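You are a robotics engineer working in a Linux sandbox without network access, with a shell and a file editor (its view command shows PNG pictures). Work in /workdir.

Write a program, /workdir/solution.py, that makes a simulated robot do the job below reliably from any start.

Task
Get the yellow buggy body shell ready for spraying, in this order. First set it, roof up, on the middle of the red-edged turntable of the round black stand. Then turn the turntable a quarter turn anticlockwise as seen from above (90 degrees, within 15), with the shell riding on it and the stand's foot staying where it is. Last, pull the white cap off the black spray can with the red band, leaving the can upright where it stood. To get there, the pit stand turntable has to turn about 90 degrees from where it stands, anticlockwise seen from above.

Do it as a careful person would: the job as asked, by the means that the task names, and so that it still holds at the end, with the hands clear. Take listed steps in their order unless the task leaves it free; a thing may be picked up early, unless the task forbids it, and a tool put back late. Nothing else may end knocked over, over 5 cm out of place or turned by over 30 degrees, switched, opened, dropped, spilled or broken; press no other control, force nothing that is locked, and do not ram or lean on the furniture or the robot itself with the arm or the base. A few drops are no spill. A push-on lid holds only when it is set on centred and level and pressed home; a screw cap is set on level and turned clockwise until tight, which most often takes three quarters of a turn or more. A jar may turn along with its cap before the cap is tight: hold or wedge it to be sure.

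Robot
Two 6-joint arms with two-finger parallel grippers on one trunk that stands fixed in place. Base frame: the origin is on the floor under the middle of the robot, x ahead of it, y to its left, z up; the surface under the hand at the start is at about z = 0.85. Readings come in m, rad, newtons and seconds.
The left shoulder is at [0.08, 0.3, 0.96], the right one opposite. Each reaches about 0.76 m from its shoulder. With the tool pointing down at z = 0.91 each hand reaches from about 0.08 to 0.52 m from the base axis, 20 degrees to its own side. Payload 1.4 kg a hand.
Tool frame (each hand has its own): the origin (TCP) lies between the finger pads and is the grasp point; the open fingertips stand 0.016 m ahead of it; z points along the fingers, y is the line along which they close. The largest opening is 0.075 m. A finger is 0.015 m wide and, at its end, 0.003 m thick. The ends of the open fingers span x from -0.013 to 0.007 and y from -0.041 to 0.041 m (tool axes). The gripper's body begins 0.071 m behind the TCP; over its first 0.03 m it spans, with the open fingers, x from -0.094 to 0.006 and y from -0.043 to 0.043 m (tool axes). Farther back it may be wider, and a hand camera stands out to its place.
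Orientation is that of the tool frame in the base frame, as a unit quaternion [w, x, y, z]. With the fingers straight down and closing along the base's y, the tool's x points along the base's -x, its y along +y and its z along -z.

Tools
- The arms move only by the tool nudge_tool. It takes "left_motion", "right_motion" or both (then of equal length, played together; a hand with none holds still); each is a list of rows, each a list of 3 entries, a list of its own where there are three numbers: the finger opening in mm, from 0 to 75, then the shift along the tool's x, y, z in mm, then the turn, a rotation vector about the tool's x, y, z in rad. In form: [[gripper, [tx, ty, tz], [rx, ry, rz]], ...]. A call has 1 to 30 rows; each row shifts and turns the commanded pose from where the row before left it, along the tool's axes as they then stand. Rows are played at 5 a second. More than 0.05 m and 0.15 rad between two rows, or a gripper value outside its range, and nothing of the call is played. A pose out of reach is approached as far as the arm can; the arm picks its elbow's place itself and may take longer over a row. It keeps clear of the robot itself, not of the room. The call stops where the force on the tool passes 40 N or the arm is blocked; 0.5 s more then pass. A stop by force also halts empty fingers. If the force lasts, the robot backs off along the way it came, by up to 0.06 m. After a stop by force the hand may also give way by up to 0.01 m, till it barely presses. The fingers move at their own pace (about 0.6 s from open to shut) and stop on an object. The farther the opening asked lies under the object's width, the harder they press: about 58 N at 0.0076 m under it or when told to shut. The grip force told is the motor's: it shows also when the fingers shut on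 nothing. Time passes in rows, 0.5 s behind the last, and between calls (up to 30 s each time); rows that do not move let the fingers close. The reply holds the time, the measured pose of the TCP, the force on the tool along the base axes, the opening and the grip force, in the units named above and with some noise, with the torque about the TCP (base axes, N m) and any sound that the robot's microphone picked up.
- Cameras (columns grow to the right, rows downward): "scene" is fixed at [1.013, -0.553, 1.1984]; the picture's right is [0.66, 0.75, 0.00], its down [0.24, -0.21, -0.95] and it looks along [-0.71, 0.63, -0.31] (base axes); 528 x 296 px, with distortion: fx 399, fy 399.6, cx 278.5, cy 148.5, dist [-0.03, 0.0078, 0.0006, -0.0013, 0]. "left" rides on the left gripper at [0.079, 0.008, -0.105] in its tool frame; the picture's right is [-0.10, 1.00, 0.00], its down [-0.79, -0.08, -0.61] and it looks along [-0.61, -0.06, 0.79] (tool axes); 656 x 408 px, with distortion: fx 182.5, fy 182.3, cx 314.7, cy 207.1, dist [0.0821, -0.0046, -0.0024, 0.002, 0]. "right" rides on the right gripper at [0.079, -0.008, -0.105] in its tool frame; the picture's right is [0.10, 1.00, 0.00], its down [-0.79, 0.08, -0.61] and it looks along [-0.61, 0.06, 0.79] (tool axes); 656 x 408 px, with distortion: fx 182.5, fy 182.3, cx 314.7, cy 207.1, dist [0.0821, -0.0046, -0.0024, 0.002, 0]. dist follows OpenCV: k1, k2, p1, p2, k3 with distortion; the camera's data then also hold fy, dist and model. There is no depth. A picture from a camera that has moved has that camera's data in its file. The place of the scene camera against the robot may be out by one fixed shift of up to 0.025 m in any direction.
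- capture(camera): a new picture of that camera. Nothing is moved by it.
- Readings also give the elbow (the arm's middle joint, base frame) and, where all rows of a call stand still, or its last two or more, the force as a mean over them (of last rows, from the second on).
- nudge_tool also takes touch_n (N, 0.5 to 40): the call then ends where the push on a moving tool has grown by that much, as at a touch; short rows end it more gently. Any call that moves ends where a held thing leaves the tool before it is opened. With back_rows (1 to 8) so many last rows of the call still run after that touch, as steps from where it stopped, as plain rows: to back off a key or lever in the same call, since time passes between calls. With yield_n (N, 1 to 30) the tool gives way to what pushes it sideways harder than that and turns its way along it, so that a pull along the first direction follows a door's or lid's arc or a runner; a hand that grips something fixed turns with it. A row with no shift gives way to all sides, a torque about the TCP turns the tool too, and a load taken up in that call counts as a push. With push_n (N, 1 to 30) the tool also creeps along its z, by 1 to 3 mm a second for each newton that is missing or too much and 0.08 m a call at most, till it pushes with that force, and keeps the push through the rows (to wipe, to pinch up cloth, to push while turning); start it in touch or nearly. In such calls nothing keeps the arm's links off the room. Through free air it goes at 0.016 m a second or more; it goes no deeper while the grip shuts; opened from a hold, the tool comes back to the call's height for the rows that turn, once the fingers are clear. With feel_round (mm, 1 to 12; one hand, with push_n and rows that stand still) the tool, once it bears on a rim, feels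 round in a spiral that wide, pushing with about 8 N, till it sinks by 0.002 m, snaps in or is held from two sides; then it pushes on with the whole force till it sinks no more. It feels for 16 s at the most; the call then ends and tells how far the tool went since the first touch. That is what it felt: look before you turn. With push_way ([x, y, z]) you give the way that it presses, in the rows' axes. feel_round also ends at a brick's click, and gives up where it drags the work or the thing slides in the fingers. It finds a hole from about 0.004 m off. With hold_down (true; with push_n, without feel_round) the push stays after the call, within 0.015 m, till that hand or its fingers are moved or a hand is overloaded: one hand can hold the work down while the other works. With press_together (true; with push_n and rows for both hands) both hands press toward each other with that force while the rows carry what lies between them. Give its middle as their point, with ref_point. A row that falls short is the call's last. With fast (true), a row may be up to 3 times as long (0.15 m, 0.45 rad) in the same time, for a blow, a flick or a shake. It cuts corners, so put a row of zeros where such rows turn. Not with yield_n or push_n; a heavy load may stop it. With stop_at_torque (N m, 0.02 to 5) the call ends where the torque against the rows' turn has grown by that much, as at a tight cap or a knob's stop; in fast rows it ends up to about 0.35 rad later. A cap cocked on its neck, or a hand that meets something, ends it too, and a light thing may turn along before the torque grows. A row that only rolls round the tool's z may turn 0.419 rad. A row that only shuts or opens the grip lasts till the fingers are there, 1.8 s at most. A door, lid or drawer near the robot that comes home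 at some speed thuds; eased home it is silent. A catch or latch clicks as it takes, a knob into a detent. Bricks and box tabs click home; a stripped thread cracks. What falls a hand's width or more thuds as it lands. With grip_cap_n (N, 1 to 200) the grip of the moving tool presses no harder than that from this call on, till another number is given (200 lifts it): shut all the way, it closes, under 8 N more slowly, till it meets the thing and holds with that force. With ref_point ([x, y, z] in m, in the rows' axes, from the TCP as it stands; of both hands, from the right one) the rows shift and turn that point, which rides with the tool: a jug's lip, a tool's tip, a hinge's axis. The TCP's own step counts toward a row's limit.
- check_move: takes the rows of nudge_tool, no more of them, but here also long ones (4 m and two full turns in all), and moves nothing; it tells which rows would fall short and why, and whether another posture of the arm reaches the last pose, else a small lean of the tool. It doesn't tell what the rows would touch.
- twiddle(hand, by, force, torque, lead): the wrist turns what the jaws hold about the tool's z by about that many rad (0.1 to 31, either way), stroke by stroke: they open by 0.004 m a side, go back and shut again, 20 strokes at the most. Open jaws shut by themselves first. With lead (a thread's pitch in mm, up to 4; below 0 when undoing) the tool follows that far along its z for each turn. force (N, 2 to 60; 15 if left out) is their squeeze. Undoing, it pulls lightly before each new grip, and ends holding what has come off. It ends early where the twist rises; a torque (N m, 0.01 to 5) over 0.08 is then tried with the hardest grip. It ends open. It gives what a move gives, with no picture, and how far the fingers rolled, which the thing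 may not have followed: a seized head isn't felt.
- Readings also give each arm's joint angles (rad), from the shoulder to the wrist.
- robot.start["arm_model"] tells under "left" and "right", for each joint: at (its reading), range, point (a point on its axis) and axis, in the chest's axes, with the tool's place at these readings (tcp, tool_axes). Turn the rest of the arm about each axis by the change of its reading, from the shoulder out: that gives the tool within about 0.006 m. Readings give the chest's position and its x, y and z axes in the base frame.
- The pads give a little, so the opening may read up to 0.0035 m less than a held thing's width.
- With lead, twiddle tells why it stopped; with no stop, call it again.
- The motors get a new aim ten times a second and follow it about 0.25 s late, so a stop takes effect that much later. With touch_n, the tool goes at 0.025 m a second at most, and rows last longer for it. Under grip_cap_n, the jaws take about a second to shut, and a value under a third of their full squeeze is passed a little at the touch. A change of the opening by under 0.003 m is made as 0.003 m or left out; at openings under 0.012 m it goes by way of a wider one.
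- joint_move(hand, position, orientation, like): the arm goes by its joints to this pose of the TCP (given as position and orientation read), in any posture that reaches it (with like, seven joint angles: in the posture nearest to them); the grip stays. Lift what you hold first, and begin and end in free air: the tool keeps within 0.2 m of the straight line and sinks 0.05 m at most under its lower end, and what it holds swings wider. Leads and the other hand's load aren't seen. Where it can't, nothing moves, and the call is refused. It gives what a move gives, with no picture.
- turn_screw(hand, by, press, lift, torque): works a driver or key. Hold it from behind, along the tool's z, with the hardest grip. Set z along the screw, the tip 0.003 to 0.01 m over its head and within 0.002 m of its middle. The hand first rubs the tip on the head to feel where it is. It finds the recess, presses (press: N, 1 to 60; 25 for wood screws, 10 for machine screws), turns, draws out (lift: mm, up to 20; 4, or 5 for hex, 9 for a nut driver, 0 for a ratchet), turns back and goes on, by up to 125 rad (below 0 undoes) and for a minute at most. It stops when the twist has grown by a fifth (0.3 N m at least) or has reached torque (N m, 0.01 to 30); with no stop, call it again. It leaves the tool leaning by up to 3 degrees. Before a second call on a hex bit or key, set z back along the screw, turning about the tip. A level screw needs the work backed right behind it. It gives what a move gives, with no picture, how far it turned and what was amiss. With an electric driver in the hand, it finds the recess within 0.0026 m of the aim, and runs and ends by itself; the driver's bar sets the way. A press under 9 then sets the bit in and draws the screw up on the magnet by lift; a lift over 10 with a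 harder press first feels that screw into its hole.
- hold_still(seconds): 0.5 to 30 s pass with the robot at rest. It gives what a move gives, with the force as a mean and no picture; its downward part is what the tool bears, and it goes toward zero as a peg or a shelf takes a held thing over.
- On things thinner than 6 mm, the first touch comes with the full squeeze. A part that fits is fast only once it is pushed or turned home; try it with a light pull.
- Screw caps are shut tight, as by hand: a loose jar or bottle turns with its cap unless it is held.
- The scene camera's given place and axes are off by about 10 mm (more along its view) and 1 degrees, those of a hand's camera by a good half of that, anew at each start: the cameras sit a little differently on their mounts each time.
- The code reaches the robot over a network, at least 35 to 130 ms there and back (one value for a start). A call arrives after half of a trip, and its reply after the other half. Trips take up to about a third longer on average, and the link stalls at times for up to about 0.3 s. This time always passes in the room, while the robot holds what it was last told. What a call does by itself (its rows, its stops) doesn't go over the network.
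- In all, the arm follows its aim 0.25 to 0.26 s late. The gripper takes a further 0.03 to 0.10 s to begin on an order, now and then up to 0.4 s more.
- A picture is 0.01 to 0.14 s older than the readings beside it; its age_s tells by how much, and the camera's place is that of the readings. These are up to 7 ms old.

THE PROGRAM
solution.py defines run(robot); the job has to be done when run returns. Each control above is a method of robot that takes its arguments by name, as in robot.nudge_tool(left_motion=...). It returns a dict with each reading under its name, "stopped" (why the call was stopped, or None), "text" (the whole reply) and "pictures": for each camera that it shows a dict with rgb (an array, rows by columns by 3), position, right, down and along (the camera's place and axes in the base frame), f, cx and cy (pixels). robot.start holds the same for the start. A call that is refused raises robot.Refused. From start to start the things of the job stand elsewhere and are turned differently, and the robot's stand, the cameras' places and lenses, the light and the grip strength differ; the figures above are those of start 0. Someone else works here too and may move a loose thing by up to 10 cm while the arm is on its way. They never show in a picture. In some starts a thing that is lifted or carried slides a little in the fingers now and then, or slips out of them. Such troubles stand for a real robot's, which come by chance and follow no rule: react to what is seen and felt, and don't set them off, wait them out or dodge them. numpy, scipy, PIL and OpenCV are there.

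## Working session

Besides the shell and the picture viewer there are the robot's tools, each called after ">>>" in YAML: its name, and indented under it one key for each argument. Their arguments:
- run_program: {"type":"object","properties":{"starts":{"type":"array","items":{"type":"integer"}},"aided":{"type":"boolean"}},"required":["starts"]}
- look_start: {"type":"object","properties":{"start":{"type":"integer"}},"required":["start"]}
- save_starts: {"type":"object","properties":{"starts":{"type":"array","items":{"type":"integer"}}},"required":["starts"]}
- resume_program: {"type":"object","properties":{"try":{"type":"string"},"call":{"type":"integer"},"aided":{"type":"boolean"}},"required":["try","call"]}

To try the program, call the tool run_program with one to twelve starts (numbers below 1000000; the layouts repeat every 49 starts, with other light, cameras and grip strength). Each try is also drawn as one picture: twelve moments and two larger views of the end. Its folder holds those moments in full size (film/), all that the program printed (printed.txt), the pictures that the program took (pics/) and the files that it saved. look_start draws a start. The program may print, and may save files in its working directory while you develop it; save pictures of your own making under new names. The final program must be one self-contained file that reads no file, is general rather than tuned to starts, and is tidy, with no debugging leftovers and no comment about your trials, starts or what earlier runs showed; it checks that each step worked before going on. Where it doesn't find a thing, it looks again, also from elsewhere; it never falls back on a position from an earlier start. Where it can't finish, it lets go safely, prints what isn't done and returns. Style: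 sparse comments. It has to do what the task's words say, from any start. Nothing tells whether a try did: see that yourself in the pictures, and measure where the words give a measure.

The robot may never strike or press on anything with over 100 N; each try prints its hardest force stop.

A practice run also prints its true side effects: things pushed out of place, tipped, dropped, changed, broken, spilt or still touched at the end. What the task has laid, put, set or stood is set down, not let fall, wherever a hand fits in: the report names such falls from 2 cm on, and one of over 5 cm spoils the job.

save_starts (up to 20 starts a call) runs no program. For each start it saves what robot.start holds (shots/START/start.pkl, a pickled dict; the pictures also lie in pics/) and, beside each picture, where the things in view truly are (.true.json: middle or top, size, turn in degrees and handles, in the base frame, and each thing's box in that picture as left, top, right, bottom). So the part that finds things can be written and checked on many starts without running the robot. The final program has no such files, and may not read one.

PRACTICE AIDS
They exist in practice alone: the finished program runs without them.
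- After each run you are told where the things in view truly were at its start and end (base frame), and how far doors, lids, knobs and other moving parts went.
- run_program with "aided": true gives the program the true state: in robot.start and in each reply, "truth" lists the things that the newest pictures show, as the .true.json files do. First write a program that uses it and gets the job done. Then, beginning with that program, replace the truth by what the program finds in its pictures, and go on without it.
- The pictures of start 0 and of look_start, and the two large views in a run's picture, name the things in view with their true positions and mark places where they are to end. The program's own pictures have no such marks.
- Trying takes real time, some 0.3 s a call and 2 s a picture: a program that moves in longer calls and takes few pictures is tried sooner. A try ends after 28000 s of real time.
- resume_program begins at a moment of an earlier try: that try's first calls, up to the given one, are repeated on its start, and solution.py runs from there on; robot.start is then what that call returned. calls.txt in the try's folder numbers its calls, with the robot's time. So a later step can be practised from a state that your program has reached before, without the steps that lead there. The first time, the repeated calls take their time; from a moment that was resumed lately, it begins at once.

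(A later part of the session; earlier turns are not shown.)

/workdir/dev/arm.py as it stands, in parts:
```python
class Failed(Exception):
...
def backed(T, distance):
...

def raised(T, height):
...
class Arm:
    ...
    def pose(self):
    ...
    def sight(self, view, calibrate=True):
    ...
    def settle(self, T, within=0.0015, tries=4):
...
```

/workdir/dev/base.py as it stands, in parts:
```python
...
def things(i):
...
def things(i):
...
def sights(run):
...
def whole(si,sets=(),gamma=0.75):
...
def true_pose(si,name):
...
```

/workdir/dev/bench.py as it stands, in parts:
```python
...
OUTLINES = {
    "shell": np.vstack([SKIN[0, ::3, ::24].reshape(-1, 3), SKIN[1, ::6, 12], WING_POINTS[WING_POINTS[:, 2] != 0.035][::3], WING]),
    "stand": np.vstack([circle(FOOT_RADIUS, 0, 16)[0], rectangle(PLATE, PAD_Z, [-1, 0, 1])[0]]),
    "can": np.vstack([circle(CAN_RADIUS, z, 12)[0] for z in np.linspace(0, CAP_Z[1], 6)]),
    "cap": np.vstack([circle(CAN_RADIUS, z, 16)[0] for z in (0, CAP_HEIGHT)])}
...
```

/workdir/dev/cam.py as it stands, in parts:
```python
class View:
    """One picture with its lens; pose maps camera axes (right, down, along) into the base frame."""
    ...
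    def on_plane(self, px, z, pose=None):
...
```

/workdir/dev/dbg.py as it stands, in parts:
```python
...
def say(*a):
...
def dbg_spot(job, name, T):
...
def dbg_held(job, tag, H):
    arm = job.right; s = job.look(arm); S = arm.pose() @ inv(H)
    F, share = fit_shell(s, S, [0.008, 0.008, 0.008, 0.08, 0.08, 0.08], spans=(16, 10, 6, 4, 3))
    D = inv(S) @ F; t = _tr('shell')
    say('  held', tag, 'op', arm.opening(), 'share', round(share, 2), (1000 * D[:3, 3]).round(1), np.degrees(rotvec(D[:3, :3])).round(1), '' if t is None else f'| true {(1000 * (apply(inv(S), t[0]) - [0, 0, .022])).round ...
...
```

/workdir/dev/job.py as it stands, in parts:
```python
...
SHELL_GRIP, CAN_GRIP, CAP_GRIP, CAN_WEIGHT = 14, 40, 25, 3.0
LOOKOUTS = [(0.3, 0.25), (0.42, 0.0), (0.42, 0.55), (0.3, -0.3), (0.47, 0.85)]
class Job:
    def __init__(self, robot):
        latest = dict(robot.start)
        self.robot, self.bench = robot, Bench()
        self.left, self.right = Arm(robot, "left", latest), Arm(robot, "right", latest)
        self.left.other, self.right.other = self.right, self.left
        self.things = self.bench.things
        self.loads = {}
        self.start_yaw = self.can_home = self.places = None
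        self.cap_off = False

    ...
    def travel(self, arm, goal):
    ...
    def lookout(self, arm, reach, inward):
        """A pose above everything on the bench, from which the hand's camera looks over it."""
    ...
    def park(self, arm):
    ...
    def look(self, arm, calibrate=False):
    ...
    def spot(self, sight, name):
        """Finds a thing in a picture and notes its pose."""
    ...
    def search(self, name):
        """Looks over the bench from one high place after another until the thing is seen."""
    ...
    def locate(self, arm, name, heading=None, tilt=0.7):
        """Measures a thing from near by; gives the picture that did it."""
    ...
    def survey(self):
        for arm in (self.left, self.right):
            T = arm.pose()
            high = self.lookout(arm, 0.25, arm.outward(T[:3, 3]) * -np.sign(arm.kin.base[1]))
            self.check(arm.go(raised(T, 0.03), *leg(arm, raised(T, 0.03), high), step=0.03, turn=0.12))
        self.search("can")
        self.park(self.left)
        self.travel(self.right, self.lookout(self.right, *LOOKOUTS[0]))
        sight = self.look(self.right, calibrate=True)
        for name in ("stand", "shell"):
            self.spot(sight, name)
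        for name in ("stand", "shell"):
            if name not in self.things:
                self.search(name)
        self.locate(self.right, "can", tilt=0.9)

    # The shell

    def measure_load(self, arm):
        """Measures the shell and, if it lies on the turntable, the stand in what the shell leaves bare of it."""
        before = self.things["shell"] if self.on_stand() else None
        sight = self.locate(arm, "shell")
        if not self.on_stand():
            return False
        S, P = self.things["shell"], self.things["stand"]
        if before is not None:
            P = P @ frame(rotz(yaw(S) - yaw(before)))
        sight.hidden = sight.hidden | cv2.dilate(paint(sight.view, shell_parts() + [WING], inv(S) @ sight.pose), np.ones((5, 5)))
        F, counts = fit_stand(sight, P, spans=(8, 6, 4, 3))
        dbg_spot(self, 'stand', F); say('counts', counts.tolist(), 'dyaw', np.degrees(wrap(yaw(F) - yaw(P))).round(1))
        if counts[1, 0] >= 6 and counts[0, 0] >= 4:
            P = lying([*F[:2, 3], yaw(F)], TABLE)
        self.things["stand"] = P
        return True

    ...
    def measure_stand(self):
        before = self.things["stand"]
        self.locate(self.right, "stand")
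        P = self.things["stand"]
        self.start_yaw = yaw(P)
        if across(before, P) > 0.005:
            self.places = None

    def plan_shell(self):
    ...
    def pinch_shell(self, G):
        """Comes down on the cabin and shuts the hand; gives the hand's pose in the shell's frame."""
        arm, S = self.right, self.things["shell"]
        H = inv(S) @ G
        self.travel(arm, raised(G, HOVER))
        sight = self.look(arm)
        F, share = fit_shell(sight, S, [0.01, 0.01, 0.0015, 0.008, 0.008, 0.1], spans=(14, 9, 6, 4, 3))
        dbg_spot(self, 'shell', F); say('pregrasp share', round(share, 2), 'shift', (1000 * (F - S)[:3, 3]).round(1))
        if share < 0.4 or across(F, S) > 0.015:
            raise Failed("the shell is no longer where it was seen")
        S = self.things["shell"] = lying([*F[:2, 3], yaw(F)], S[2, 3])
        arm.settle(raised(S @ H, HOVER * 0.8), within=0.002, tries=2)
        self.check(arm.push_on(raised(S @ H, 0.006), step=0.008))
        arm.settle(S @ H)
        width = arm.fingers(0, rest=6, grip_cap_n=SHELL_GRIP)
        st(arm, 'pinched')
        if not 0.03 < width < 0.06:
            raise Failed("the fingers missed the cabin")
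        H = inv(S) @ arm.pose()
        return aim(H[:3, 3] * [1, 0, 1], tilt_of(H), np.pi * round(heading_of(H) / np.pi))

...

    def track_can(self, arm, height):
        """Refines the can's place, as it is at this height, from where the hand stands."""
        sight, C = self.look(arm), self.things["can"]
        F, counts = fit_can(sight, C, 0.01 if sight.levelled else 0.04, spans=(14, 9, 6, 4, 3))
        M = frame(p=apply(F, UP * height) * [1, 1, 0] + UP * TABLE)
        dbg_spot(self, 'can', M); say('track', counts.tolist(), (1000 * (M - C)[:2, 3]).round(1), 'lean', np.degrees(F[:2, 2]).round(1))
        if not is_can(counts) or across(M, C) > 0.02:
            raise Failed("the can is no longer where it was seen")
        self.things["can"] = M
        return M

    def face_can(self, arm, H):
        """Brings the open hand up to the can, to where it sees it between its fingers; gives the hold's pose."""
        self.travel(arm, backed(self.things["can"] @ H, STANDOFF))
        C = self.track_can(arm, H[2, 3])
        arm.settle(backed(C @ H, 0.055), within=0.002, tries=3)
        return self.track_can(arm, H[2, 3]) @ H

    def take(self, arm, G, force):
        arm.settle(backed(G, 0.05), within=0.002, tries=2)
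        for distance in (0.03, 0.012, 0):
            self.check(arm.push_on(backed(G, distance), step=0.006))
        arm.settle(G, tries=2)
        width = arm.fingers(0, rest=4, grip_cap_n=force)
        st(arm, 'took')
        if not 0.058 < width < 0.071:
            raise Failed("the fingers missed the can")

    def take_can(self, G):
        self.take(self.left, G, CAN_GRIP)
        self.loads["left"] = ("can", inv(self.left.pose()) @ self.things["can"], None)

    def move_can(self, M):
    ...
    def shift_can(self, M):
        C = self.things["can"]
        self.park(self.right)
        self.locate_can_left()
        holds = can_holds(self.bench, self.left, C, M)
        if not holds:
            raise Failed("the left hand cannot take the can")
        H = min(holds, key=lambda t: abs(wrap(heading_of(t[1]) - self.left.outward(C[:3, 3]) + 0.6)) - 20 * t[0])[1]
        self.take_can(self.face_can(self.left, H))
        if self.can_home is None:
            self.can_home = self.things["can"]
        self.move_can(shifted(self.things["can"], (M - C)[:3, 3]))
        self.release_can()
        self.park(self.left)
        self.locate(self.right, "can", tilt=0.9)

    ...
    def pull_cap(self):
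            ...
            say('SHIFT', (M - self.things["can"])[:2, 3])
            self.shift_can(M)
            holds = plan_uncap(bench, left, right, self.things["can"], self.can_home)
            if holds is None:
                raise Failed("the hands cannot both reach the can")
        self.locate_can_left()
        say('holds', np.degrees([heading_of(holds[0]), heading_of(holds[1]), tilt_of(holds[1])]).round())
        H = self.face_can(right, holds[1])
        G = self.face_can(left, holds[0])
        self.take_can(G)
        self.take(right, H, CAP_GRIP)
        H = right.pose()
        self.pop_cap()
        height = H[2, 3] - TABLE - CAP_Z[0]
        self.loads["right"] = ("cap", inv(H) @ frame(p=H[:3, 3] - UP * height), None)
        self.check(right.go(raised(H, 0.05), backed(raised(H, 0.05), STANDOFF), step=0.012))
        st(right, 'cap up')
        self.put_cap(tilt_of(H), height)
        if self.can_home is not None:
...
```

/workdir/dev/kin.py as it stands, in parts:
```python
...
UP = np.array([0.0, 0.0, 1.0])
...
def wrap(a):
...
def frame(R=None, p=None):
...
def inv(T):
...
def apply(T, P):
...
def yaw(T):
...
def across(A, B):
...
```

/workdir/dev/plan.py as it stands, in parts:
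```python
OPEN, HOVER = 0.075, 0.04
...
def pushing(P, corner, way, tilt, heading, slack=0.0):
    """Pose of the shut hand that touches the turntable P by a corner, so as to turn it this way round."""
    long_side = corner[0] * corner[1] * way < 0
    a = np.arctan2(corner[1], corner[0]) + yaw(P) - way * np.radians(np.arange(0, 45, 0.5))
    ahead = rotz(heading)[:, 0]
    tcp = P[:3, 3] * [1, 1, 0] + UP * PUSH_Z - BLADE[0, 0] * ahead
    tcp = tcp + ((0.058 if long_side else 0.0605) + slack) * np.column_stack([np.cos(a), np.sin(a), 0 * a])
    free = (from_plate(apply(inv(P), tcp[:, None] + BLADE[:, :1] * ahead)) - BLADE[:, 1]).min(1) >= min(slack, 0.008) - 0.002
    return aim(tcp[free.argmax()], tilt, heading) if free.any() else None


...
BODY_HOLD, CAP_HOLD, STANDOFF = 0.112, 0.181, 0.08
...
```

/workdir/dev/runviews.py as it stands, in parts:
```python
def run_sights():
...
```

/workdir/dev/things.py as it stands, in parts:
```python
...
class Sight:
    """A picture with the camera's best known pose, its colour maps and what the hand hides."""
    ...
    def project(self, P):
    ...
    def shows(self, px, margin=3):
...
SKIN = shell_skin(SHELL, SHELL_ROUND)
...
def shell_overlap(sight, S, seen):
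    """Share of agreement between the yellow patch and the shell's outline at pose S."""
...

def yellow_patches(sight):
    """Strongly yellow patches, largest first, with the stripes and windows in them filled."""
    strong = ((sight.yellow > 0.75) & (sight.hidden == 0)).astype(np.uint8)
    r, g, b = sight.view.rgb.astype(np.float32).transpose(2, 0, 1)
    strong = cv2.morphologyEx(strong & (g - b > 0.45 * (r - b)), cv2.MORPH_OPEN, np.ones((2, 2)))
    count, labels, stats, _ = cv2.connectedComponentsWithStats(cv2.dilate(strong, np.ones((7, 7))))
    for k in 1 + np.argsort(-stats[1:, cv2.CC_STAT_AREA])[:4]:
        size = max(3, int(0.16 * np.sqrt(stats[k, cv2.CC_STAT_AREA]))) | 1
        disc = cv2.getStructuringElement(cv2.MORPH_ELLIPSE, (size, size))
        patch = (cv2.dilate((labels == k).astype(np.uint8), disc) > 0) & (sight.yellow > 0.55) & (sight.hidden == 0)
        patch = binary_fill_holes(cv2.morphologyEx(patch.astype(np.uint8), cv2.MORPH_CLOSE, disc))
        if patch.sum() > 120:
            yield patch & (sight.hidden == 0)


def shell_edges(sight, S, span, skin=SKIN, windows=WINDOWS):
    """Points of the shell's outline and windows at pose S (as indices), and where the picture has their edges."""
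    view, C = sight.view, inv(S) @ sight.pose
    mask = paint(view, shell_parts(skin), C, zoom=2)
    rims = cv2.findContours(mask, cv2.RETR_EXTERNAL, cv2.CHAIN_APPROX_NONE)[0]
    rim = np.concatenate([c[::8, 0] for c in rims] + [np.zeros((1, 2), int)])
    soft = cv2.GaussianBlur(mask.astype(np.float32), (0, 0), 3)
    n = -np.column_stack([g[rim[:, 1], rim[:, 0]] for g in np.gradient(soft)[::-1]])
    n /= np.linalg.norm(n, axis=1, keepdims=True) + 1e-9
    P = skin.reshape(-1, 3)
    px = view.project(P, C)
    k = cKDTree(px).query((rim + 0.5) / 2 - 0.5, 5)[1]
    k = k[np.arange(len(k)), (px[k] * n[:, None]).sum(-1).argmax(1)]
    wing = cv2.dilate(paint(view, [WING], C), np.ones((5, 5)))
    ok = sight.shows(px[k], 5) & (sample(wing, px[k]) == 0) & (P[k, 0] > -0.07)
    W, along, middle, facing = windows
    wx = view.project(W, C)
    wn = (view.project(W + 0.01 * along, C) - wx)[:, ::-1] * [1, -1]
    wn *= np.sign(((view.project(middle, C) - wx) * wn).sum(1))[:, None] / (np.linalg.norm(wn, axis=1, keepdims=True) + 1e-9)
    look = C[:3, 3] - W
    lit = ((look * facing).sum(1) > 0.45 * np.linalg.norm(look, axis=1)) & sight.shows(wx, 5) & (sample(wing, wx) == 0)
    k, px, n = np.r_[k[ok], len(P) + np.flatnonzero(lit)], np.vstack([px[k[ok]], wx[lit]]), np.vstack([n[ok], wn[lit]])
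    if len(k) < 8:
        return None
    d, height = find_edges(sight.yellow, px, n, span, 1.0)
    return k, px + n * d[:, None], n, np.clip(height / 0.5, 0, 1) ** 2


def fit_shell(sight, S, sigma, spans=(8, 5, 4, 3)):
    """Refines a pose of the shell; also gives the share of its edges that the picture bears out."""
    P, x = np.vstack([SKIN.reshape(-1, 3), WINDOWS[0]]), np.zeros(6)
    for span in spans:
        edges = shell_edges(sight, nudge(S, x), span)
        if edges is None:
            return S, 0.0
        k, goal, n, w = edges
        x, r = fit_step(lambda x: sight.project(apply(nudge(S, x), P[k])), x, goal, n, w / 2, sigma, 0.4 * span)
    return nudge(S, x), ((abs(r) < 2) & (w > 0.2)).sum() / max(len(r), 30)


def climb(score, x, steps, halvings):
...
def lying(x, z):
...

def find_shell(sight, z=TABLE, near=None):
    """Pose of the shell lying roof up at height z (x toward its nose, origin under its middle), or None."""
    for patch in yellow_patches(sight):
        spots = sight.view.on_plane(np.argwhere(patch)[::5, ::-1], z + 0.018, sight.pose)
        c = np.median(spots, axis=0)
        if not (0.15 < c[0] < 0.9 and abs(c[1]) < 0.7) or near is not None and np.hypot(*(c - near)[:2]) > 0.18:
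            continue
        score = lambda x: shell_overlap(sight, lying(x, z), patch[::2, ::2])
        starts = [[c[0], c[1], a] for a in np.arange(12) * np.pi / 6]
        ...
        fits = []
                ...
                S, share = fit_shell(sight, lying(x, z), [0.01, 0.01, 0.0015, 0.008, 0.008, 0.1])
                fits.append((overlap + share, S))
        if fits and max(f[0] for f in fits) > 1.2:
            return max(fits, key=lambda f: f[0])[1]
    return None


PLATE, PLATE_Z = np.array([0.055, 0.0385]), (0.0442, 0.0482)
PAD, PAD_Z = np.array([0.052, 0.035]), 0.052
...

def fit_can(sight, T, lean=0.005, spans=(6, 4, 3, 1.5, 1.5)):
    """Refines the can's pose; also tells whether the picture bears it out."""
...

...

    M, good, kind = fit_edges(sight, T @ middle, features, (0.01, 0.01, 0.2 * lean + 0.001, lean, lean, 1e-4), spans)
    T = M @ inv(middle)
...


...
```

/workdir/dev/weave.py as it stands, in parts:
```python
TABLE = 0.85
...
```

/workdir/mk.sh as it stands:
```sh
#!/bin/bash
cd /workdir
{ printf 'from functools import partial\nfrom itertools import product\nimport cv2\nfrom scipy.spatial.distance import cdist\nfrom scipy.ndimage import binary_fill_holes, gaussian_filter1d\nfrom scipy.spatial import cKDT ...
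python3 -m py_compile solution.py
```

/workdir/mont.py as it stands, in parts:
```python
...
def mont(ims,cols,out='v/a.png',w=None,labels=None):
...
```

View /workdir/v/a.png

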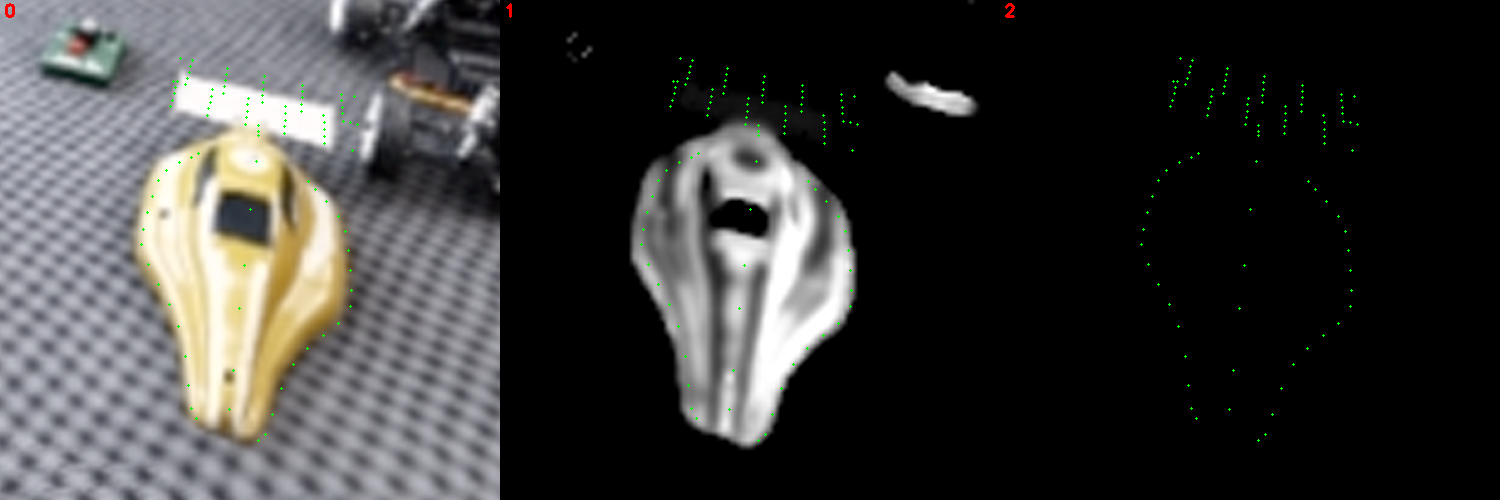

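```bash
cd /workdir; python3 - <<'E'
s=open('dev/things.py').read()
old=s[s.index('def yellow_patches('):s.index('def shell_edges(')]
new='''def yellow_patches(sight):
    """Yellow patches, largest first, with the stripes and windows in them filled: each without and with its glare."""
    shown = sight.hidden == 0
    r, g, b = sight.view.rgb.astype(np.float32).transpose(2, 0, 1)
    strong = ((sight.yellow > 0.75) & shown & (g - b > 0.45 * (r - b))).astype(np.uint8)
    strong = cv2.dilate(cv2.morphologyEx(strong, cv2.MORPH_OPEN, np.ones((2, 2))), np.ones((7, 7)))
    _, labels, stats, _ = cv2.connectedComponentsWithStats(strong)
    for (least, spread), k in product([(0.55, 1), (0.25, 6)], 1 + np.argsort(-stats[1:, cv2.CC_STAT_AREA])[:5]):
        size = max(3, int(0.16 * np.sqrt(stats[k, cv2.CC_STAT_AREA]))) | 1
        disc = cv2.getStructuringElement(cv2.MORPH_ELLIPSE, (size, size))
        patch = (cv2.dilate((labels == k).astype(np.uint8), disc, iterations=spread) > 0) & (sight.yellow > least) & shown
        patch = binary_fill_holes(cv2.morphologyEx(patch.astype(np.uint8), cv2.MORPH_CLOSE, disc))
        if patch.sum() > 120:
            yield patch & shown


'''
s=s.replace(old,new)
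s=s.replace('def find_shell(sight, z=TABLE, near=None):','def find_shell(sight, z):')
s=s.replace(' or near is not None and np.hypot(*(c - near)[:2]) > 0.18:',':')
open('dev/things.py','w').write(s)
E
cat > dev/t40.py <<'E'
exec(open('dev/base.py').read()); exec(open('dev/runviews.py').read())
part=int(sys.argv[1])
if part==0:
    Z=sights('016')
    for k in range(17):
        si=Z[k]; T=true_pose(si,'shell'); t0=time.time()
        F=find_shell(si,TABLE if T[2,3]<.88 else TABLE+PAD_Z); vis=si.shows(si.project(apply(T,OUTLINES['shell']))).mean()
        print(k,si.z['side'],round(vis,2),round(np.linalg.norm((si.pose-T)[:3,3]),2),None if F is None else ((1000*(F-T)[:2,3]).round(1),np.degrees(wrap(yaw(F)-yaw(T))).round(1)),round(time.time()-t0,1))
for d in run_sights()[part::2]:
    t=things(d['st'])['buggy body shell']; si=Sight(View(d['p']),d['pose'],d['hid']); T=lying([*t['centre'][:2],np.radians(t['yaw']-90)],TABLE)
    F=find_shell(si,TABLE); vis=si.shows(si.project(apply(T,OUTLINES['shell']))).mean()
    bad=(F is None and vis>.85) or (F is not None and (across(F,T)>.015 or abs(wrap(yaw(F)-yaw(T)))>.1))
    if bad: print(d['n'],round(d['area'],2),round(vis,2),round(np.linalg.norm((si.pose-T)[:3,3]),2),None if F is None else ((1000*(F-T)[:2,3]).round(1),np.degrees(wrap(yaw(F)-yaw(T))).round(1)))
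E
export OMP_NUM_THREADS=1; python3 dev/t40.py 0 > /tmp/a & python3 dev/t40.py 1 > /tmp/b; wait; cat /tmp/a /tmp/b
```

```text
0 left 1.0 0.74 (array([22. ,  4.8]), np.float64(-170.0)) 1.9
1 right 1.0 0.51 (array([-3.9,  2.5]), np.float64(0.4)) 2.2
2 right 1.0 0.51 (array([-4. ,  0.8]), np.float64(-0.6)) 2.2
3 right 1.0 0.51 (array([-4.1,  1.4]), np.float64(0.1)) 2.1
4 left 1.0 0.74 (array([38.8,  3. ]), np.float64(-24.7)) 2.0
5 right 1.0 0.41 (array([ 3.5, -4.8]), np.float64(-0.8)) 0.7
6 right 0.0 0.41 None 1.0
7 right 0.5 0.32 (array([ 1.8, -0.3]), np.float64(0.2)) 0.6
8 right 0.98 0.22 (array([ 0.4, -1.3]), np.float64(1.2)) 0.6
9 right 0.87 0.17 (array([15.2, -5.5]), np.float64(1.7)) 0.8
10 right 0.6 0.14 (array([29.2, -4.8]), np.float64(-1.3)) 0.8
11 right 0.64 0.14 (array([11.8, 12.8]), np.float64(-3.6)) 2.4
12 right 1.0 0.23 (array([0.2, 1.9]), np.float64(-0.8)) 0.7
13 right 0.81 0.23 (array([12. , 13.3]), np.float64(-4.6)) 0.7
14 right 1.0 0.25 (array([-2.5,  0.8]), np.float64(1.1)) 0.6
15 right 0.08 0.2 None 0.0
16 left 1.0 0.45 None 0.0
7_000_right 0.03 0.32 0.39 (array([ 15.8, -14.4]), np.float64(-6.4))
7_032_right 0.08 0.83 0.19 (array([ 6.2, -5.8]), np.float64(6.0))
7_062_right 0.04 0.84 0.2 (array([13.9, -8.3]), np.float64(11.0))
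45_083_left 0.05 0.1 0.65 (array([-158.8,  454.4]), np.float64(73.5))
0_017_right 0.07 0.43 0.17 (array([  6.5, -44.9]), np.float64(169.7))
0_034_right 0.08 0.26 0.27 (array([-85.7,  63.4]), np.float64(-0.0))
7_027_right 0.07 0.83 0.18 (array([ 9.7, -7. ]), np.float64(7.4))
45_000_right 0.02 0.08 0.39 (array([-114.6, -213.3]), np.float64(123.4))
45_023_right 0.11 0.43 0.18 (array([-28.2,   5.2]), np.float64(-179.4))
45_051_right 0.06 0.72 0.19 (array([-13.2,  -3.4]), np.float64(-7.3))
45_000_left 0.0 0.2 0.72 (array([-120.1,  570. ]), np.float64(115.8))
45_076_left 0.04 0.16 0.68 (array([-16.2, -15.9]), np.float64(8.2))
37_000_left 0.01 0.0 0.64 (array([-69. , 586.2]), np.float64(-31.5))
37_082_left 0.04 0.61 0.62 (array([-28.5,  13.5]), np.float64(-92.3))
37_087_left 0.01 0.07 0.57 (array([-161.3,  471.7]), np.float64(5.5))
```

```bash
cd /workdir; python3 - <<'E'
s=open('dev/things.py').read()
s=s.replace('''                fits.append((overlap + share, S))
''','''                if sight.shows(sight.project(apply(S, SKIN[0, :, ::24]))).mean() > 0.6:
                    fits.append((overlap + share, S))
''')
open('dev/things.py','w').write(s)
E
sed -e 's/^part=int/exec(open("dev\/things.py").read().replace("            return max(fits, key","            global SC; SC=round(max(f[0] for f in fits),2); return max(fits, key"))\nSC=0\npart=int/' -e 's/round(time.time()-t0,1))/SC)/' -e 's/    if bad: print(d\[.n.\],/    if F is not None and not bad: print(SC,end=" ")\n    if bad: print("\\n",SC,d["n"],/' dev/t40.py > dev/t41.py
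export OMP_NUM_THREADS=1; python3 dev/t41.py 0 > /tmp/a & python3 dev/t41.py 1 > /tmp/b; wait; cat /tmp/a /tmp/b | sed 's/np.float64//; s/array//'
```

```text
0 left 1.0 0.74 (([22. ,  4.8]), (-170.0)) 1.23
1 right 1.0 0.51 (([-3.9,  2.5]), (0.4)) 1.73
2 right 1.0 0.51 (([-4. ,  0.8]), (-0.6)) 1.78
3 right 1.0 0.51 (([-4.1,  1.4]), (0.1)) 1.79
4 left 1.0 0.74 (([38.8,  3. ]), (-24.7)) 1.26
5 right 1.0 0.41 (([ 3.5, -4.8]), (-0.8)) 1.38
6 right 0.0 0.41 None 1.38
7 right 0.5 0.32 None 1.38
8 right 0.98 0.22 (([ 0.4, -1.3]), (1.2)) 1.39
9 right 0.87 0.17 (([15.2, -5.5]), (1.7)) 1.2
10 right 0.6 0.14 (([29.2, -4.8]), (-1.3)) 1.38
11 right 0.64 0.14 (([11.8, 12.8]), (-3.6)) 1.25
12 right 1.0 0.23 (([0.2, 1.9]), (-0.8)) 1.69
13 right 0.81 0.23 (([12. , 13.3]), (-4.6)) 1.35
14 right 1.0 0.25 (([-2.5,  0.8]), (1.1)) 1.56
15 right 0.08 0.2 None 1.56
16 left 1.0 0.45 None 1.56
1.68 1.83 1.72 1.82 1.83 
 1.26 7_000_right 0.03 0.32 0.39 (([ 15.8, -14.4]), (-6.4))
1.27 1.3 1.71 
 1.32 7_032_right 0.08 0.83 0.19 (([ 6.2, -5.8]), (6.0))
1.77 1.72 
 1.23 7_062_right 0.04 0.84 0.2 (([13.9, -8.3]), (11.0))
1.87 1.63 1.64 1.75 1.6 1.53 1.62 1.62 1.73 1.87 1.71 1.79 1.69 1.67 1.79 1.64 1.29 1.29 1.71 
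 1.38 7_027_right 0.07 0.83 0.18 (([ 9.7, -7. ]), (7.4))
1.8 1.85 1.7 1.47 1.71 1.89 
 1.36 45_051_right 0.06 0.72 0.19 (([-13.2,  -3.4]), (-7.3))
1.69 1.63 1.75 1.84 1.8 1.77 1.75 1.73 
```

```bash
cd /workdir; python3 - <<'E'
s=open('dev/things.py').read()
old=s[s.index('def find_shell('):s.index('PLATE, PLATE_Z =')]
new='''def find_shell(sight, z):
    """Pose of the shell lying roof up at height z (x toward its nose, origin under its middle), or None."""
    best = (1.2, None)
    for patch in yellow_patches(sight):
        c = np.median(sight.view.on_plane(np.argwhere(patch)[::5, ::-1], z + 0.018, sight.pose), axis=0)
        if best[0] > 1.6 or not (0.15 < c[0] < 0.9 and abs(c[1]) < 0.7):
            continue
        score = lambda x: shell_overlap(sight, lying(x, z), patch[::2, ::2])
        starts = [[c[0], c[1], a] for a in np.arange(12) * np.pi / 6]
        for _, x in sorted((climb(score, x, [0.012, 0.012, 0.26], 1) for x in starts), key=lambda t: -t[0])[:4]:
            overlap, x = climb(score, x, [0.006, 0.006, 0.1], 3)
            if overlap > 0.55:
                S, share = fit_shell(sight, lying(x, z))
                if sight.shows(sight.project(apply(S, SKIN[0, :, ::24]))).mean() > 0.6:
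                    best = max(best, (overlap + share, S), key=lambda t: t[0])
    return best[1]


'''
s=s.replace(old,new)
s=s.replace('def fit_shell(sight, S, sigma, spans=(8, 5, 4, 3)):','def fit_shell(sight, S, spans=(8, 5, 4, 3), sigma=(0.01, 0.01, 0.0015, 0.008, 0.008, 0.1)):')
s=s.replace('def fit_can(sight, T, lean=0.005, spans=(6, 4, 3, 1.5, 1.5)):','def fit_can(sight, T, lean=0.005, spans=(6, 4, 3)):')
s=s.replace('lean, lean, 1e-4), spans)','lean, lean, 1e-4), (*spans, 1.5, 1.5))')
open('dev/things.py','w').write(s)

s=open('dev/dbg.py').read()
s=s.replace("fit_shell(s, S, [0.008, 0.008, 0.008, 0.08, 0.08, 0.08], spans=(16, 10, 6, 4, 3))","fit_shell(s, S, (16, 10, 6, 4, 3), [0.008, 0.008, 0.008, 0.08, 0.08, 0.08])")
open('dev/dbg.py','w').write(s)

s=open('dev/plan.py').read()
s=s.replace(">= min(slack, 0.008) - 0.002",">= min(slack, 0.007) - 0.0005")
open('dev/plan.py','w').write(s)

s=open('dev/job.py').read()
old=s[s.index('        self.search("can")\n'):s.index('        self.locate(self.right, "can", tilt=0.9)\n\n    # The shell')]
new='''        for arm, names in ((self.left, ["can"]), (self.right, ["can", "stand", "shell"])):
            self.travel(arm, self.lookout(arm, *LOOKOUTS[0]))
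            sight = self.look(arm, calibrate=True)
            for name in names:
                self.spot(sight, name)
        self.park(self.left)
        for name in names:
            if name not in self.things:
                self.search(name)
'''
s=s.replace(old,new)
s=s.replace('''        if counts[1, 0] >= 6 and counts[0, 0] >= 4:
            P = lying([*F[:2, 3], yaw(F)], TABLE)
''','''        if counts[1, 0] >= 6:
            turned = counts[0, 0] >= 6 and abs(wrap(yaw(F) - yaw(P))) > 0.08
            P = lying([*F[:2, 3], yaw(F if turned else P)], TABLE)
''')
s=s.replace('''        before = self.things["stand"]
        self.locate(self.right, "stand")
        P = self.things["stand"]
        self.start_yaw = yaw(P)
        if across(before, P) > 0.005:
            self.places = None
''','''        self.locate(self.right, "stand")
        self.start_yaw = yaw(self.things["stand"])
''')
s=s.replace("self.start_yaw = self.can_home = self.places = None","self.start_yaw = self.can_home = None").replace("            self.places = None\n","")
old=s[s.index('        F, share = fit_shell(sight, S, [0.01'):s.index('        arm.settle(raised(S @ H, HOVER * 0.8)')]
new='''        F, share = fit_shell(sight, S, (14, 9, 6, 4, 3))
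        along, aside = (inv(S) @ F)[:2, 3]
        dbg_spot(self, 'shell', F); say('pregrasp share', round(share, 2), 'shift', (1000 * (inv(S) @ F)[:3, 3]).round(1))
        if share < 0.4 or abs(along) > 0.02 or abs(aside) > 0.012:
            raise Failed("the shell is no longer where it was seen")
        S = self.things["shell"] = S @ frame(p=[0, aside, 0])
'''
s=s.replace(old,new)
old=s[s.index('    def track_can('):s.index('    def take(self')]
new='''    def face_can(self, arm, H):
        """Brings the open hand before the can, to where it sees it between its fingers; gives the hold's pose."""
        C = self.things["can"]
        self.travel(arm, backed(C @ H, STANDOFF))
        for _ in range(3):
            arm.settle(backed(C @ H, STANDOFF), within=0.002, tries=2)
            F, sure = fit_can(self.look(arm), C, 0.02, (14, 9, 6, 4, 3))
            before, C = C, frame(p=apply(F, UP * H[2, 3]) * [1, 1, 0] + UP * TABLE)
            dbg_spot(self, 'can', C); say('track', sure, (1000 * (C - before)[:2, 3]).round(1), 'lean', np.degrees(F[:2, 2]).round(1))
            if not sure or across(C, self.things["can"]) > 0.02:
                raise Failed("the can is no longer where it was seen")
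            if across(C, before) < 0.004:
                break
        return C @ H

'''
s=s.replace(old,new)
s=s.replace('''    def take_can(self, G):
        self.take(self.left, G, CAN_GRIP)
        self.loads["left"] = ("can", inv(self.left.pose()) @ self.things["can"], None)
''','''    def take_can(self, H):
        arm = self.left
        G = self.face_can(arm, H)
        self.take(arm, G, CAN_GRIP)
        arm.shift_error[:2] += (self.things["can"] @ H - G)[:2, 3]
        self.loads["left"] = ("can", inv(arm.pose()) @ self.things["can"], None)
''')
s=s.replace("self.take_can(self.face_can(self.left, H))","self.take_can(H)")
s=s.replace('''        G = self.face_can(left, holds[0])
        self.take_can(G)
''','''        self.take_can(holds[0])
''')
open('dev/job.py','w').write(s)
E
./mk.sh job
```

```text
(no output)
```

>>> run_program:
  starts: [4]
  aided: true

```text
start 4: the program ran to its end; ended at 415 s after 145 calls; force stops 0; side effects: none; picture: runs/017_start4/film.png
truly, at the start (base frame, m): buggy body shell middle [0.627, -0.279, 0.872], turned -90.0 degrees; pit stand top top [0.57, -0.05, 0.902], turned -90.0 degrees; pit stand turntable middle [0.57, -0.05, 0.897], turned to -0.0 degrees (shut 0.0, open 360.0); red spray paint can middle [0.511, 0.163, 0.939], turned -139.0 degrees; lid middle [0.511, 0.163, 1.023], turned -139.0 degrees; pit stand middle [0.57, -0.05, 0.871], turned -90.0 degrees; kitchen scale tare button middle [0.704, 0.185, 0.869], slid to -0.0 (shut 0.0, open 0.002); ribbed front wheel middle [0.738, -0.352, 0.877], turned -3.0 degrees; steering knuckle middle [0.738, -0.358, 0.877], turned to -0.0 degrees (shut -25.0, open 25.0); front suspension arm middle [0.736, -0.386, 0.875],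 turned to -0.1 degrees (shut -2.0, open 11.0); tie rod middle [0.752, -0.381, 0.877], slid to -0.0 (shut -0.007, open 0.007); front suspension arm middle [0.738, -0.463, 0.875], turned to -0.1 degrees (shut -2.0, open 11.0); steering knuckle middle [0.74, -0.49, 0.877], turned to -0.0 degrees (shut -25.0, open 25.0); tie rod middle [0.755, -0.468, 0.877], slid to -0.0 (shut -0.007, open 0.007); ribbed front wheel middle [0.74, -0.5, 0.877], turned 0.0 degrees; kitchen scale middle [0.79, 0.24, 0.859], turned -90.0 degrees
truly, at the end (base frame, m): buggy body shell middle [0.594, -0.023, 0.915], turned -55.0 degrees; pit stand top top [0.57, -0.05, 0.902], turned -90.0 degrees; pit stand turntable middle [0.57, -0.05, 0.897], turned to 0.1 degrees (shut 0.0, open 360.0); red spray paint can middle [0.511, 0.163, 0.939], turned -139.0 degrees; lid middle [0.511, 0.163, 1.023], turned -139.0 degrees
truly, parts that move: pit stand turntable turns from 0 (shut) to 360 (open) degrees: -0 at the start, -0 to 0.4 on the way, 0.1 at the end; kitchen scale tare button slides from 0 (shut) to 2 (open) mm: -0 at the start, -0 to -0 on the way, -0 at the end; steering knuckle turns from -25 (shut) to 25 (open) degrees: -0 at the start, -0 to -0 on the way, -0 at the end; front suspension arm turns from -2 (shut) to 11 (open) degrees: -0.1 at the start, -0.1 to -0.1 on the way, -0.1 at the end; tie rod slides from -7 (shut) to 7 (open) mm: -0 at the start, -0 to -0 on the way, -0 at the end; front suspension arm turns from -2 (shut) to 11 (open) degrees: -0.1 at the start, -0.1 to -0.1 on the way, -0.1 at the end; steering knuckle turns from -25 (shut) to 25 (open) degrees: -0 at the start, -0 to -0 on the way, -0 at the end; servo tester switch slides from 0 (shut) to 8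 (open) mm: 0 at the start, 0 to 0 on the way, 0 at the end
TROUBLE the shell could not be measured
TROUBLE the shell could not be measured
TROUBLE the shell could not be measured
TROUBLE the shell could not be measured
Not finished (the shell could not be measured): the shell is not set on the turntable; the turntable is not turned; the cap is not off the can
```

```bash
cd /workdir; head -50 runs/017_start4/log.txt | cut -c1-200; cat > dev/sv.py <<'E'
exec(open('dev/base.py').read())
run,name=sys.argv[1:3]; Z=sights(run); ks=[int(a) for a in sys.argv[3:]]; ims=[]
for k in ks:
    si=Z[k]
    try: sets=[si.project(apply(true_pose(si,n),OUTLINES[n])) for n in name.split(',') if n!='-']
    except KeyError: sets=[]
    ims.append(whole(si,sets))
mont(ims,2 if len(ks)<7 else 3,labels=ks,w=780 if len(ks)<7 else 560)
E
```

```text
===== the bench is not surveyed 0.0
#0 look left lev True err [ 3.5 -2.9 -4.1] [0.  0.  2.1]
  spot can MISS
#1 look right lev True err [-3.4 -0.5  2.4] [0.  0.  1.6]
  spot can [0.5126 0.1721 0.8492] 0.0 | err [1.6 9.1] 0.0 tilt 0
  spot stand [ 0.5664 -0.0479  0.8499] 4.8 | err [-3.6  2.1] 4.8 tilt 0
  spot shell [ 0.6237 -0.2772  0.85  ] 179.7 | err [-3.3  1.8] -0.3 tilt 0
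#2 look right lev True err [-2.8 -3.5  1. ] [ 0.  0. -5.]
  spot can [0.5139 0.1685 0.8495] -0.0 | err [2.9 5.5] -0.0 tilt 0
===== the shell is not set on the turntable 20.5
#3 look right lev True err [-3.2 -2.   2.1] [ 0.  0. -2.]
  spot stand [ 0.5705 -0.0508  0.85  ] 1.1 | err [ 0.5 -0.8] 1.1 tilt 0
#4 look right lev True err [-3.1 -1.7  2.3] [ 0.   0.  -3.1]
  spot shell [ 0.6274 -0.2804  0.85  ] -178.9 | err [ 0.4 -1.4] 1.1 tilt 0
plan right 17 [  46. -134.] None
#5 look right lev True err [-3.8 -0.1  2.1] [ 0.   0.  -0.1]
  spot shell [ 0.63   -0.2807  0.8511] 177.1 | err [ 3.  -1.7] -2.9 tilt 0
pregrasp share 0.7 shift [-2.6  0.4  1.1]
pinched right t 44.6 p [ 0.6392 -0.2801  0.8913] lead [-0.4  0.9 -5.4] F [-4.3  0.7  0.8] op 0.0443 
#6 look right lev True err [-3.8  0.3  2. ] [ 0.  0. -2.]
  held lifted op 0.0443 share 0.81 [-13.1  -0.3  -2.3] [ 0.3  1.4 -0.1] | true [ 1.2 -0.8  0.6] tilt 1 yaw -0.6
#7 look right lev True err [-2.6 -2.3  1.5] [ 0.   0.  -3.5]
  held hover op 0.0443 share 0.73 [-12.9  -1.4   0.3] [-2.7  2.2  1. ] | true [-1.8  0.8  2.3] tilt 3 yaw -0.2
down right t 55.9 p [ 0.5813 -0.0401  0.9416] lead [-3.3 -3.  -5.5] F [1.4 1.7 0.9] op 0.0443 
#8 look right lev True err [-3.1 -2.1  1.7] [ 0.   0.  -2.6]
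  spot shell MISS
#9 look right lev True err [-3.1 -2.4  0.8] [ 0.   0.  -3.8]
  spot shell MISS
#10 look right lev True err [-4.1 -0.9  1.4] [ 0.   0.  -1.3]
  spot shell MISS
#11 look right lev True err [-3.3 -0.7  2.3] [0.  0.  0.5]
  spot shell MISS
#12 look left lev True err [ 3.5 -3.3 -4. ] [0.  0.  2.3]
  spot shell [ 0.5798 -0.0154  0.902 ] -95.9 | err [-14.2   8.6] 50.1 tilt 33
#13 look right lev True err [-3.1 -2.2  1.7] [ 0.   0.  -1.9]
  spot shell MISS
#14 look right lev True err [-3.  -2.5  0.8] [ 0.   0.  -2.6]
  spot shell MISS
#15 look right lev True err [-2.9 -2.6  0.7] [ 0.  0. -4.]
  spot shell MISS
#16 look right lev True err [-3.2 -0.8  2.4] [0.  0.  0.3]
  spot shell MISS
#17 look left lev True err [ 3.5 -3.3 -3.9] [0.  0.  2.3]
  spot shell [ 0.5784 -0.0117  0.902 ] -95.0 | err [-15.6  12.3] 51.0 tilt 33
#18 look right lev True err [-3.2 -2.2  1. ] [ 0.   0.  -2.2]
  spot shell MISS
#19 look right lev True err [-2.9 -2.6  0.9] [ 0.   0.  -3.7]
  spot shell MISS
TROUBLE the shell could not be measured
#20 look right lev True err [-3.2 -2.3  1.3] [ 0.   0.  -2.5]
```

```bash
cd /workdir; python3 dev/sv.py 017 - 6 7 8 9; cat runs/017_start4/calls.txt | sed -n 18,40p | cut -c1-200
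```

```text
18 41.3 s nudge_tool
19 44.6 s nudge_tool
20 46.6 s nudge_tool
21 46.6 s capture
22 50.2 s nudge_tool
23 50.2 s capture
24 51.5 s nudge_tool
25 52.3 s nudge_tool
26 53.0 s nudge_tool
27 54.4 s nudge_tool
28 55.1 s nudge_tool
29 55.9 s nudge_tool
30 57.1 s nudge_tool
31 58.4 s nudge_tool
32 60.8 s nudge_tool
33 60.8 s capture
34 66.3 s nudge_tool
35 66.4 s capture
36 72.6 s nudge_tool
37 72.6 s capture
38 79.0 s nudge_tool
39 79.0 s capture
40 85.5 s nudge_tool
```

View /workdir/v/a.png

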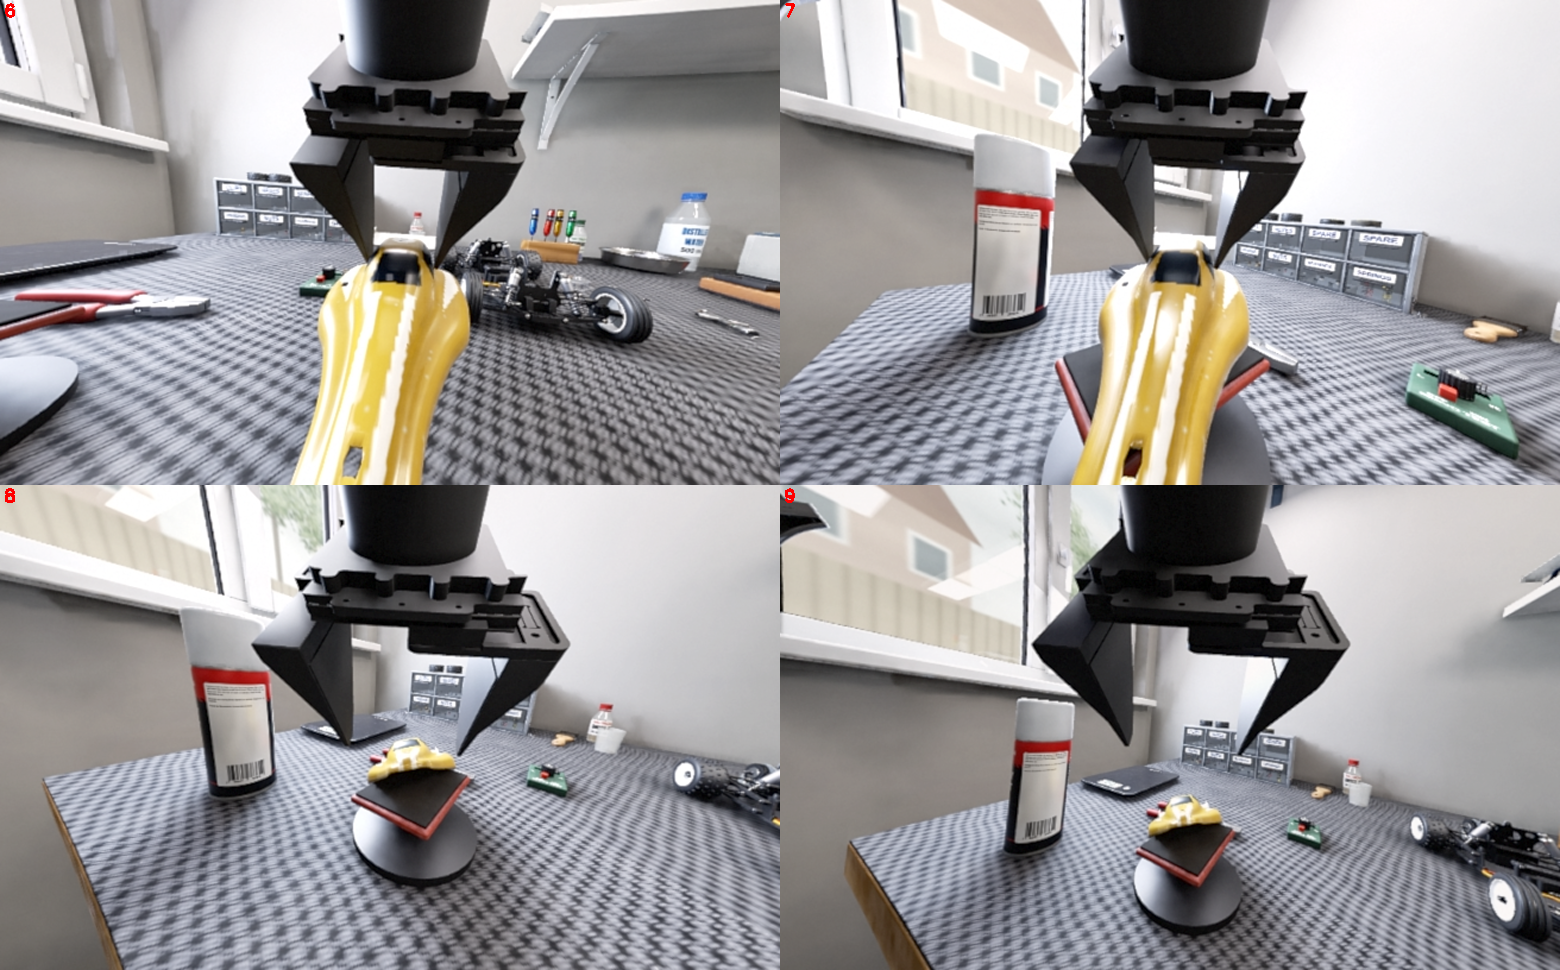

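```bash
cd /workdir; cp solution.py /tmp/sol_keep.py; cat > solution.py <<'E'
def run(robot):
    def show(tag):
        r = robot.capture(camera='scene')
        print(tag, r['time_s'], r['right_position'], r['right_opening'], [(t['centre'], t['tilt'], t['yaw']) for t in r['truth'] if 'shell' in t['name']])
    show('start')
    for g in (50, 56, 65, 75):
        robot.nudge_tool(right_motion=[[g, [0, 0, 0], [0, 0, 0]]]); show(f'open {g}')
    robot.hold_still(seconds=2); show('wait')
E
```

```text
(no output)
```

>>> resume_program:
  try: "017_start4"
  call: 29
  aided: true

```text
start 4: the program crashed; ended at 56 s after 1 calls; force stops 0; side effects: shell is still touched; picture: runs/018_start4/film.png
truly, at the start (base frame, m): buggy body shell middle [0.627, -0.279, 0.872], turned -90.0 degrees; pit stand top top [0.57, -0.05, 0.902], turned -90.0 degrees; pit stand turntable middle [0.57, -0.05, 0.897], turned to -0.0 degrees (shut 0.0, open 360.0); red spray paint can middle [0.511, 0.163, 0.939], turned -139.0 degrees; lid middle [0.511, 0.163, 1.023], turned -139.0 degrees; pit stand middle [0.57, -0.05, 0.871], turned -90.0 degrees; kitchen scale tare button middle [0.704, 0.185, 0.869], slid to -0.0 (shut 0.0, open 0.002); ribbed front wheel middle [0.738, -0.352, 0.877], turned -3.0 degrees; steering knuckle middle [0.738, -0.358, 0.877], turned to -0.0 degrees (shut -25.0, open 25.0); front suspension arm middle [0.736, -0.386, 0.875], turned to -0.1 degrees (shut -2.0, open 11.0); tie rod middle [0.752, -0.381, 0.877], slid to -0.0 (shut -0.007, open 0.007); front suspension arm middle [0.738, -0.463, 0.875], turned to -0.1 degrees (shut -2.0, open 11.0); steering knuckle middle [0.74, -0.49, 0.877], turned to -0.0 degrees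 (shut -25.0, open 25.0); tie rod middle [0.755, -0.468, 0.877], slid to -0.0 (shut -0.007, open 0.007); ribbed front wheel middle [0.74, -0.5, 0.877], turned 0.0 degrees; kitchen scale middle [0.79, 0.24, 0.859], turned -90.0 degrees
truly, at the end (base frame, m): buggy body shell middle [0.575, -0.046, 0.925], turned -44.0 degrees; pit stand top top [0.57, -0.05, 0.902], turned -90.0 degrees; pit stand turntable middle [0.57, -0.05, 0.897], turned to 0.4 degrees (shut 0.0, open 360.0); red spray paint can middle [0.511, 0.163, 0.939], turned -139.0 degrees; pit stand middle [0.57, -0.05, 0.871], turned -90.0 degrees; pliers middle [0.688, 0.008, 0.858], turned -84.0 degrees; lid middle [0.511, 0.163, 1.023], turned -139.0 degrees; servo tester switch middle [0.772, -0.161, 0.868], slid to 0.0 (shut 0.0, open 0.008); servo tester knob middle [0.789, -0.165, 0.872], turned to -0.0 degrees (shut -70.0, open 70.0); servo tester middle [0.79, -0.165, 0.86], turned -90.0 degrees; ribbed front wheel middle [0.738, -0.352, 0.877], turned -3.0 degrees; kitchen scale middle [0.79, 0.24, 0.859], turned -90.0 degrees; steering knuckle middle [0.738, -0.358, 0.877], turned to -0.0 degrees (shut -25.0, open 25.0); front suspension arm middle [0.736, -0.386, 0.875], turned to -0.1 degrees (shut -2.0, open 11.0); tie rod middle [0.752, -0.381, 0.877], slid to -0.0 (shut -0.007, open 0.007); servo lead middle [0.813, -0.384, 0.872]
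truly, parts that move: pit stand turntable turns from 0 (shut) to 360 (open) degrees: -0 at the start, -0 to 0.4 on the way, 0.4 at the end; kitchen scale tare button slides from 0 (shut) to 2 (open) mm: -0 at the start, -0 to -0 on the way, -0 at the end; steering knuckle turns from -25 (shut) to 25 (open) degrees: -0 at the start, -0 to -0 on the way, -0 at the end; front suspension arm turns from -2 (shut) to 11 (open) degrees: -0.1 at the start, -0.1 to -0.1 on the way, -0.1 at the end; tie rod slides from -7 (shut) to 7 (open) mm: -0 at the start, -0 to -0 on the way, -0 at the end; front suspension arm turns from -2 (shut) to 11 (open) degrees: -0.1 at the start, -0.1 to -0.1 on the way, -0.1 at the end; steering knuckle turns from -25 (shut) to 25 (open) degrees: -0 at the start, -0 to -0 on the way, -0 at the end; servo tester switch slides from 0 (shut) to 8 (open) mm: 0 at the start, 0 to 0 on the way, 0 at the end
Traceback (most recent call last):
  File "solution.py", line 5, in run
    show('start')
    ~~~~^^^^^^^^^
  File "solution.py", line 4, in show
    print(tag, r['time_s'], r['right_position'], r['right_opening'], [(t['centre'], t['tilt'], t['yaw']) for t in r['truth'] if 'shell' in t['name']])
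               ~^^^^^^^^^^
KeyError: 'time_s'
```

```bash
cd /workdir; cat > solution.py <<'E'
def run(robot):
    def show(tag):
        r = robot.capture(camera='scene')
        print(tag, [(t['centre'], t['tilt'], t['yaw']) for t in r['truth'] if 'shell' in t['name']])
    show('start')
    for g in (50, 56, 65, 75):
        robot.nudge_tool(right_motion=[[g, [0, 0, 0], [0, 0, 0]]]); show(f'open {g}')
    robot.hold_still(seconds=2); show('wait')
E
```

```text
(no output)
```

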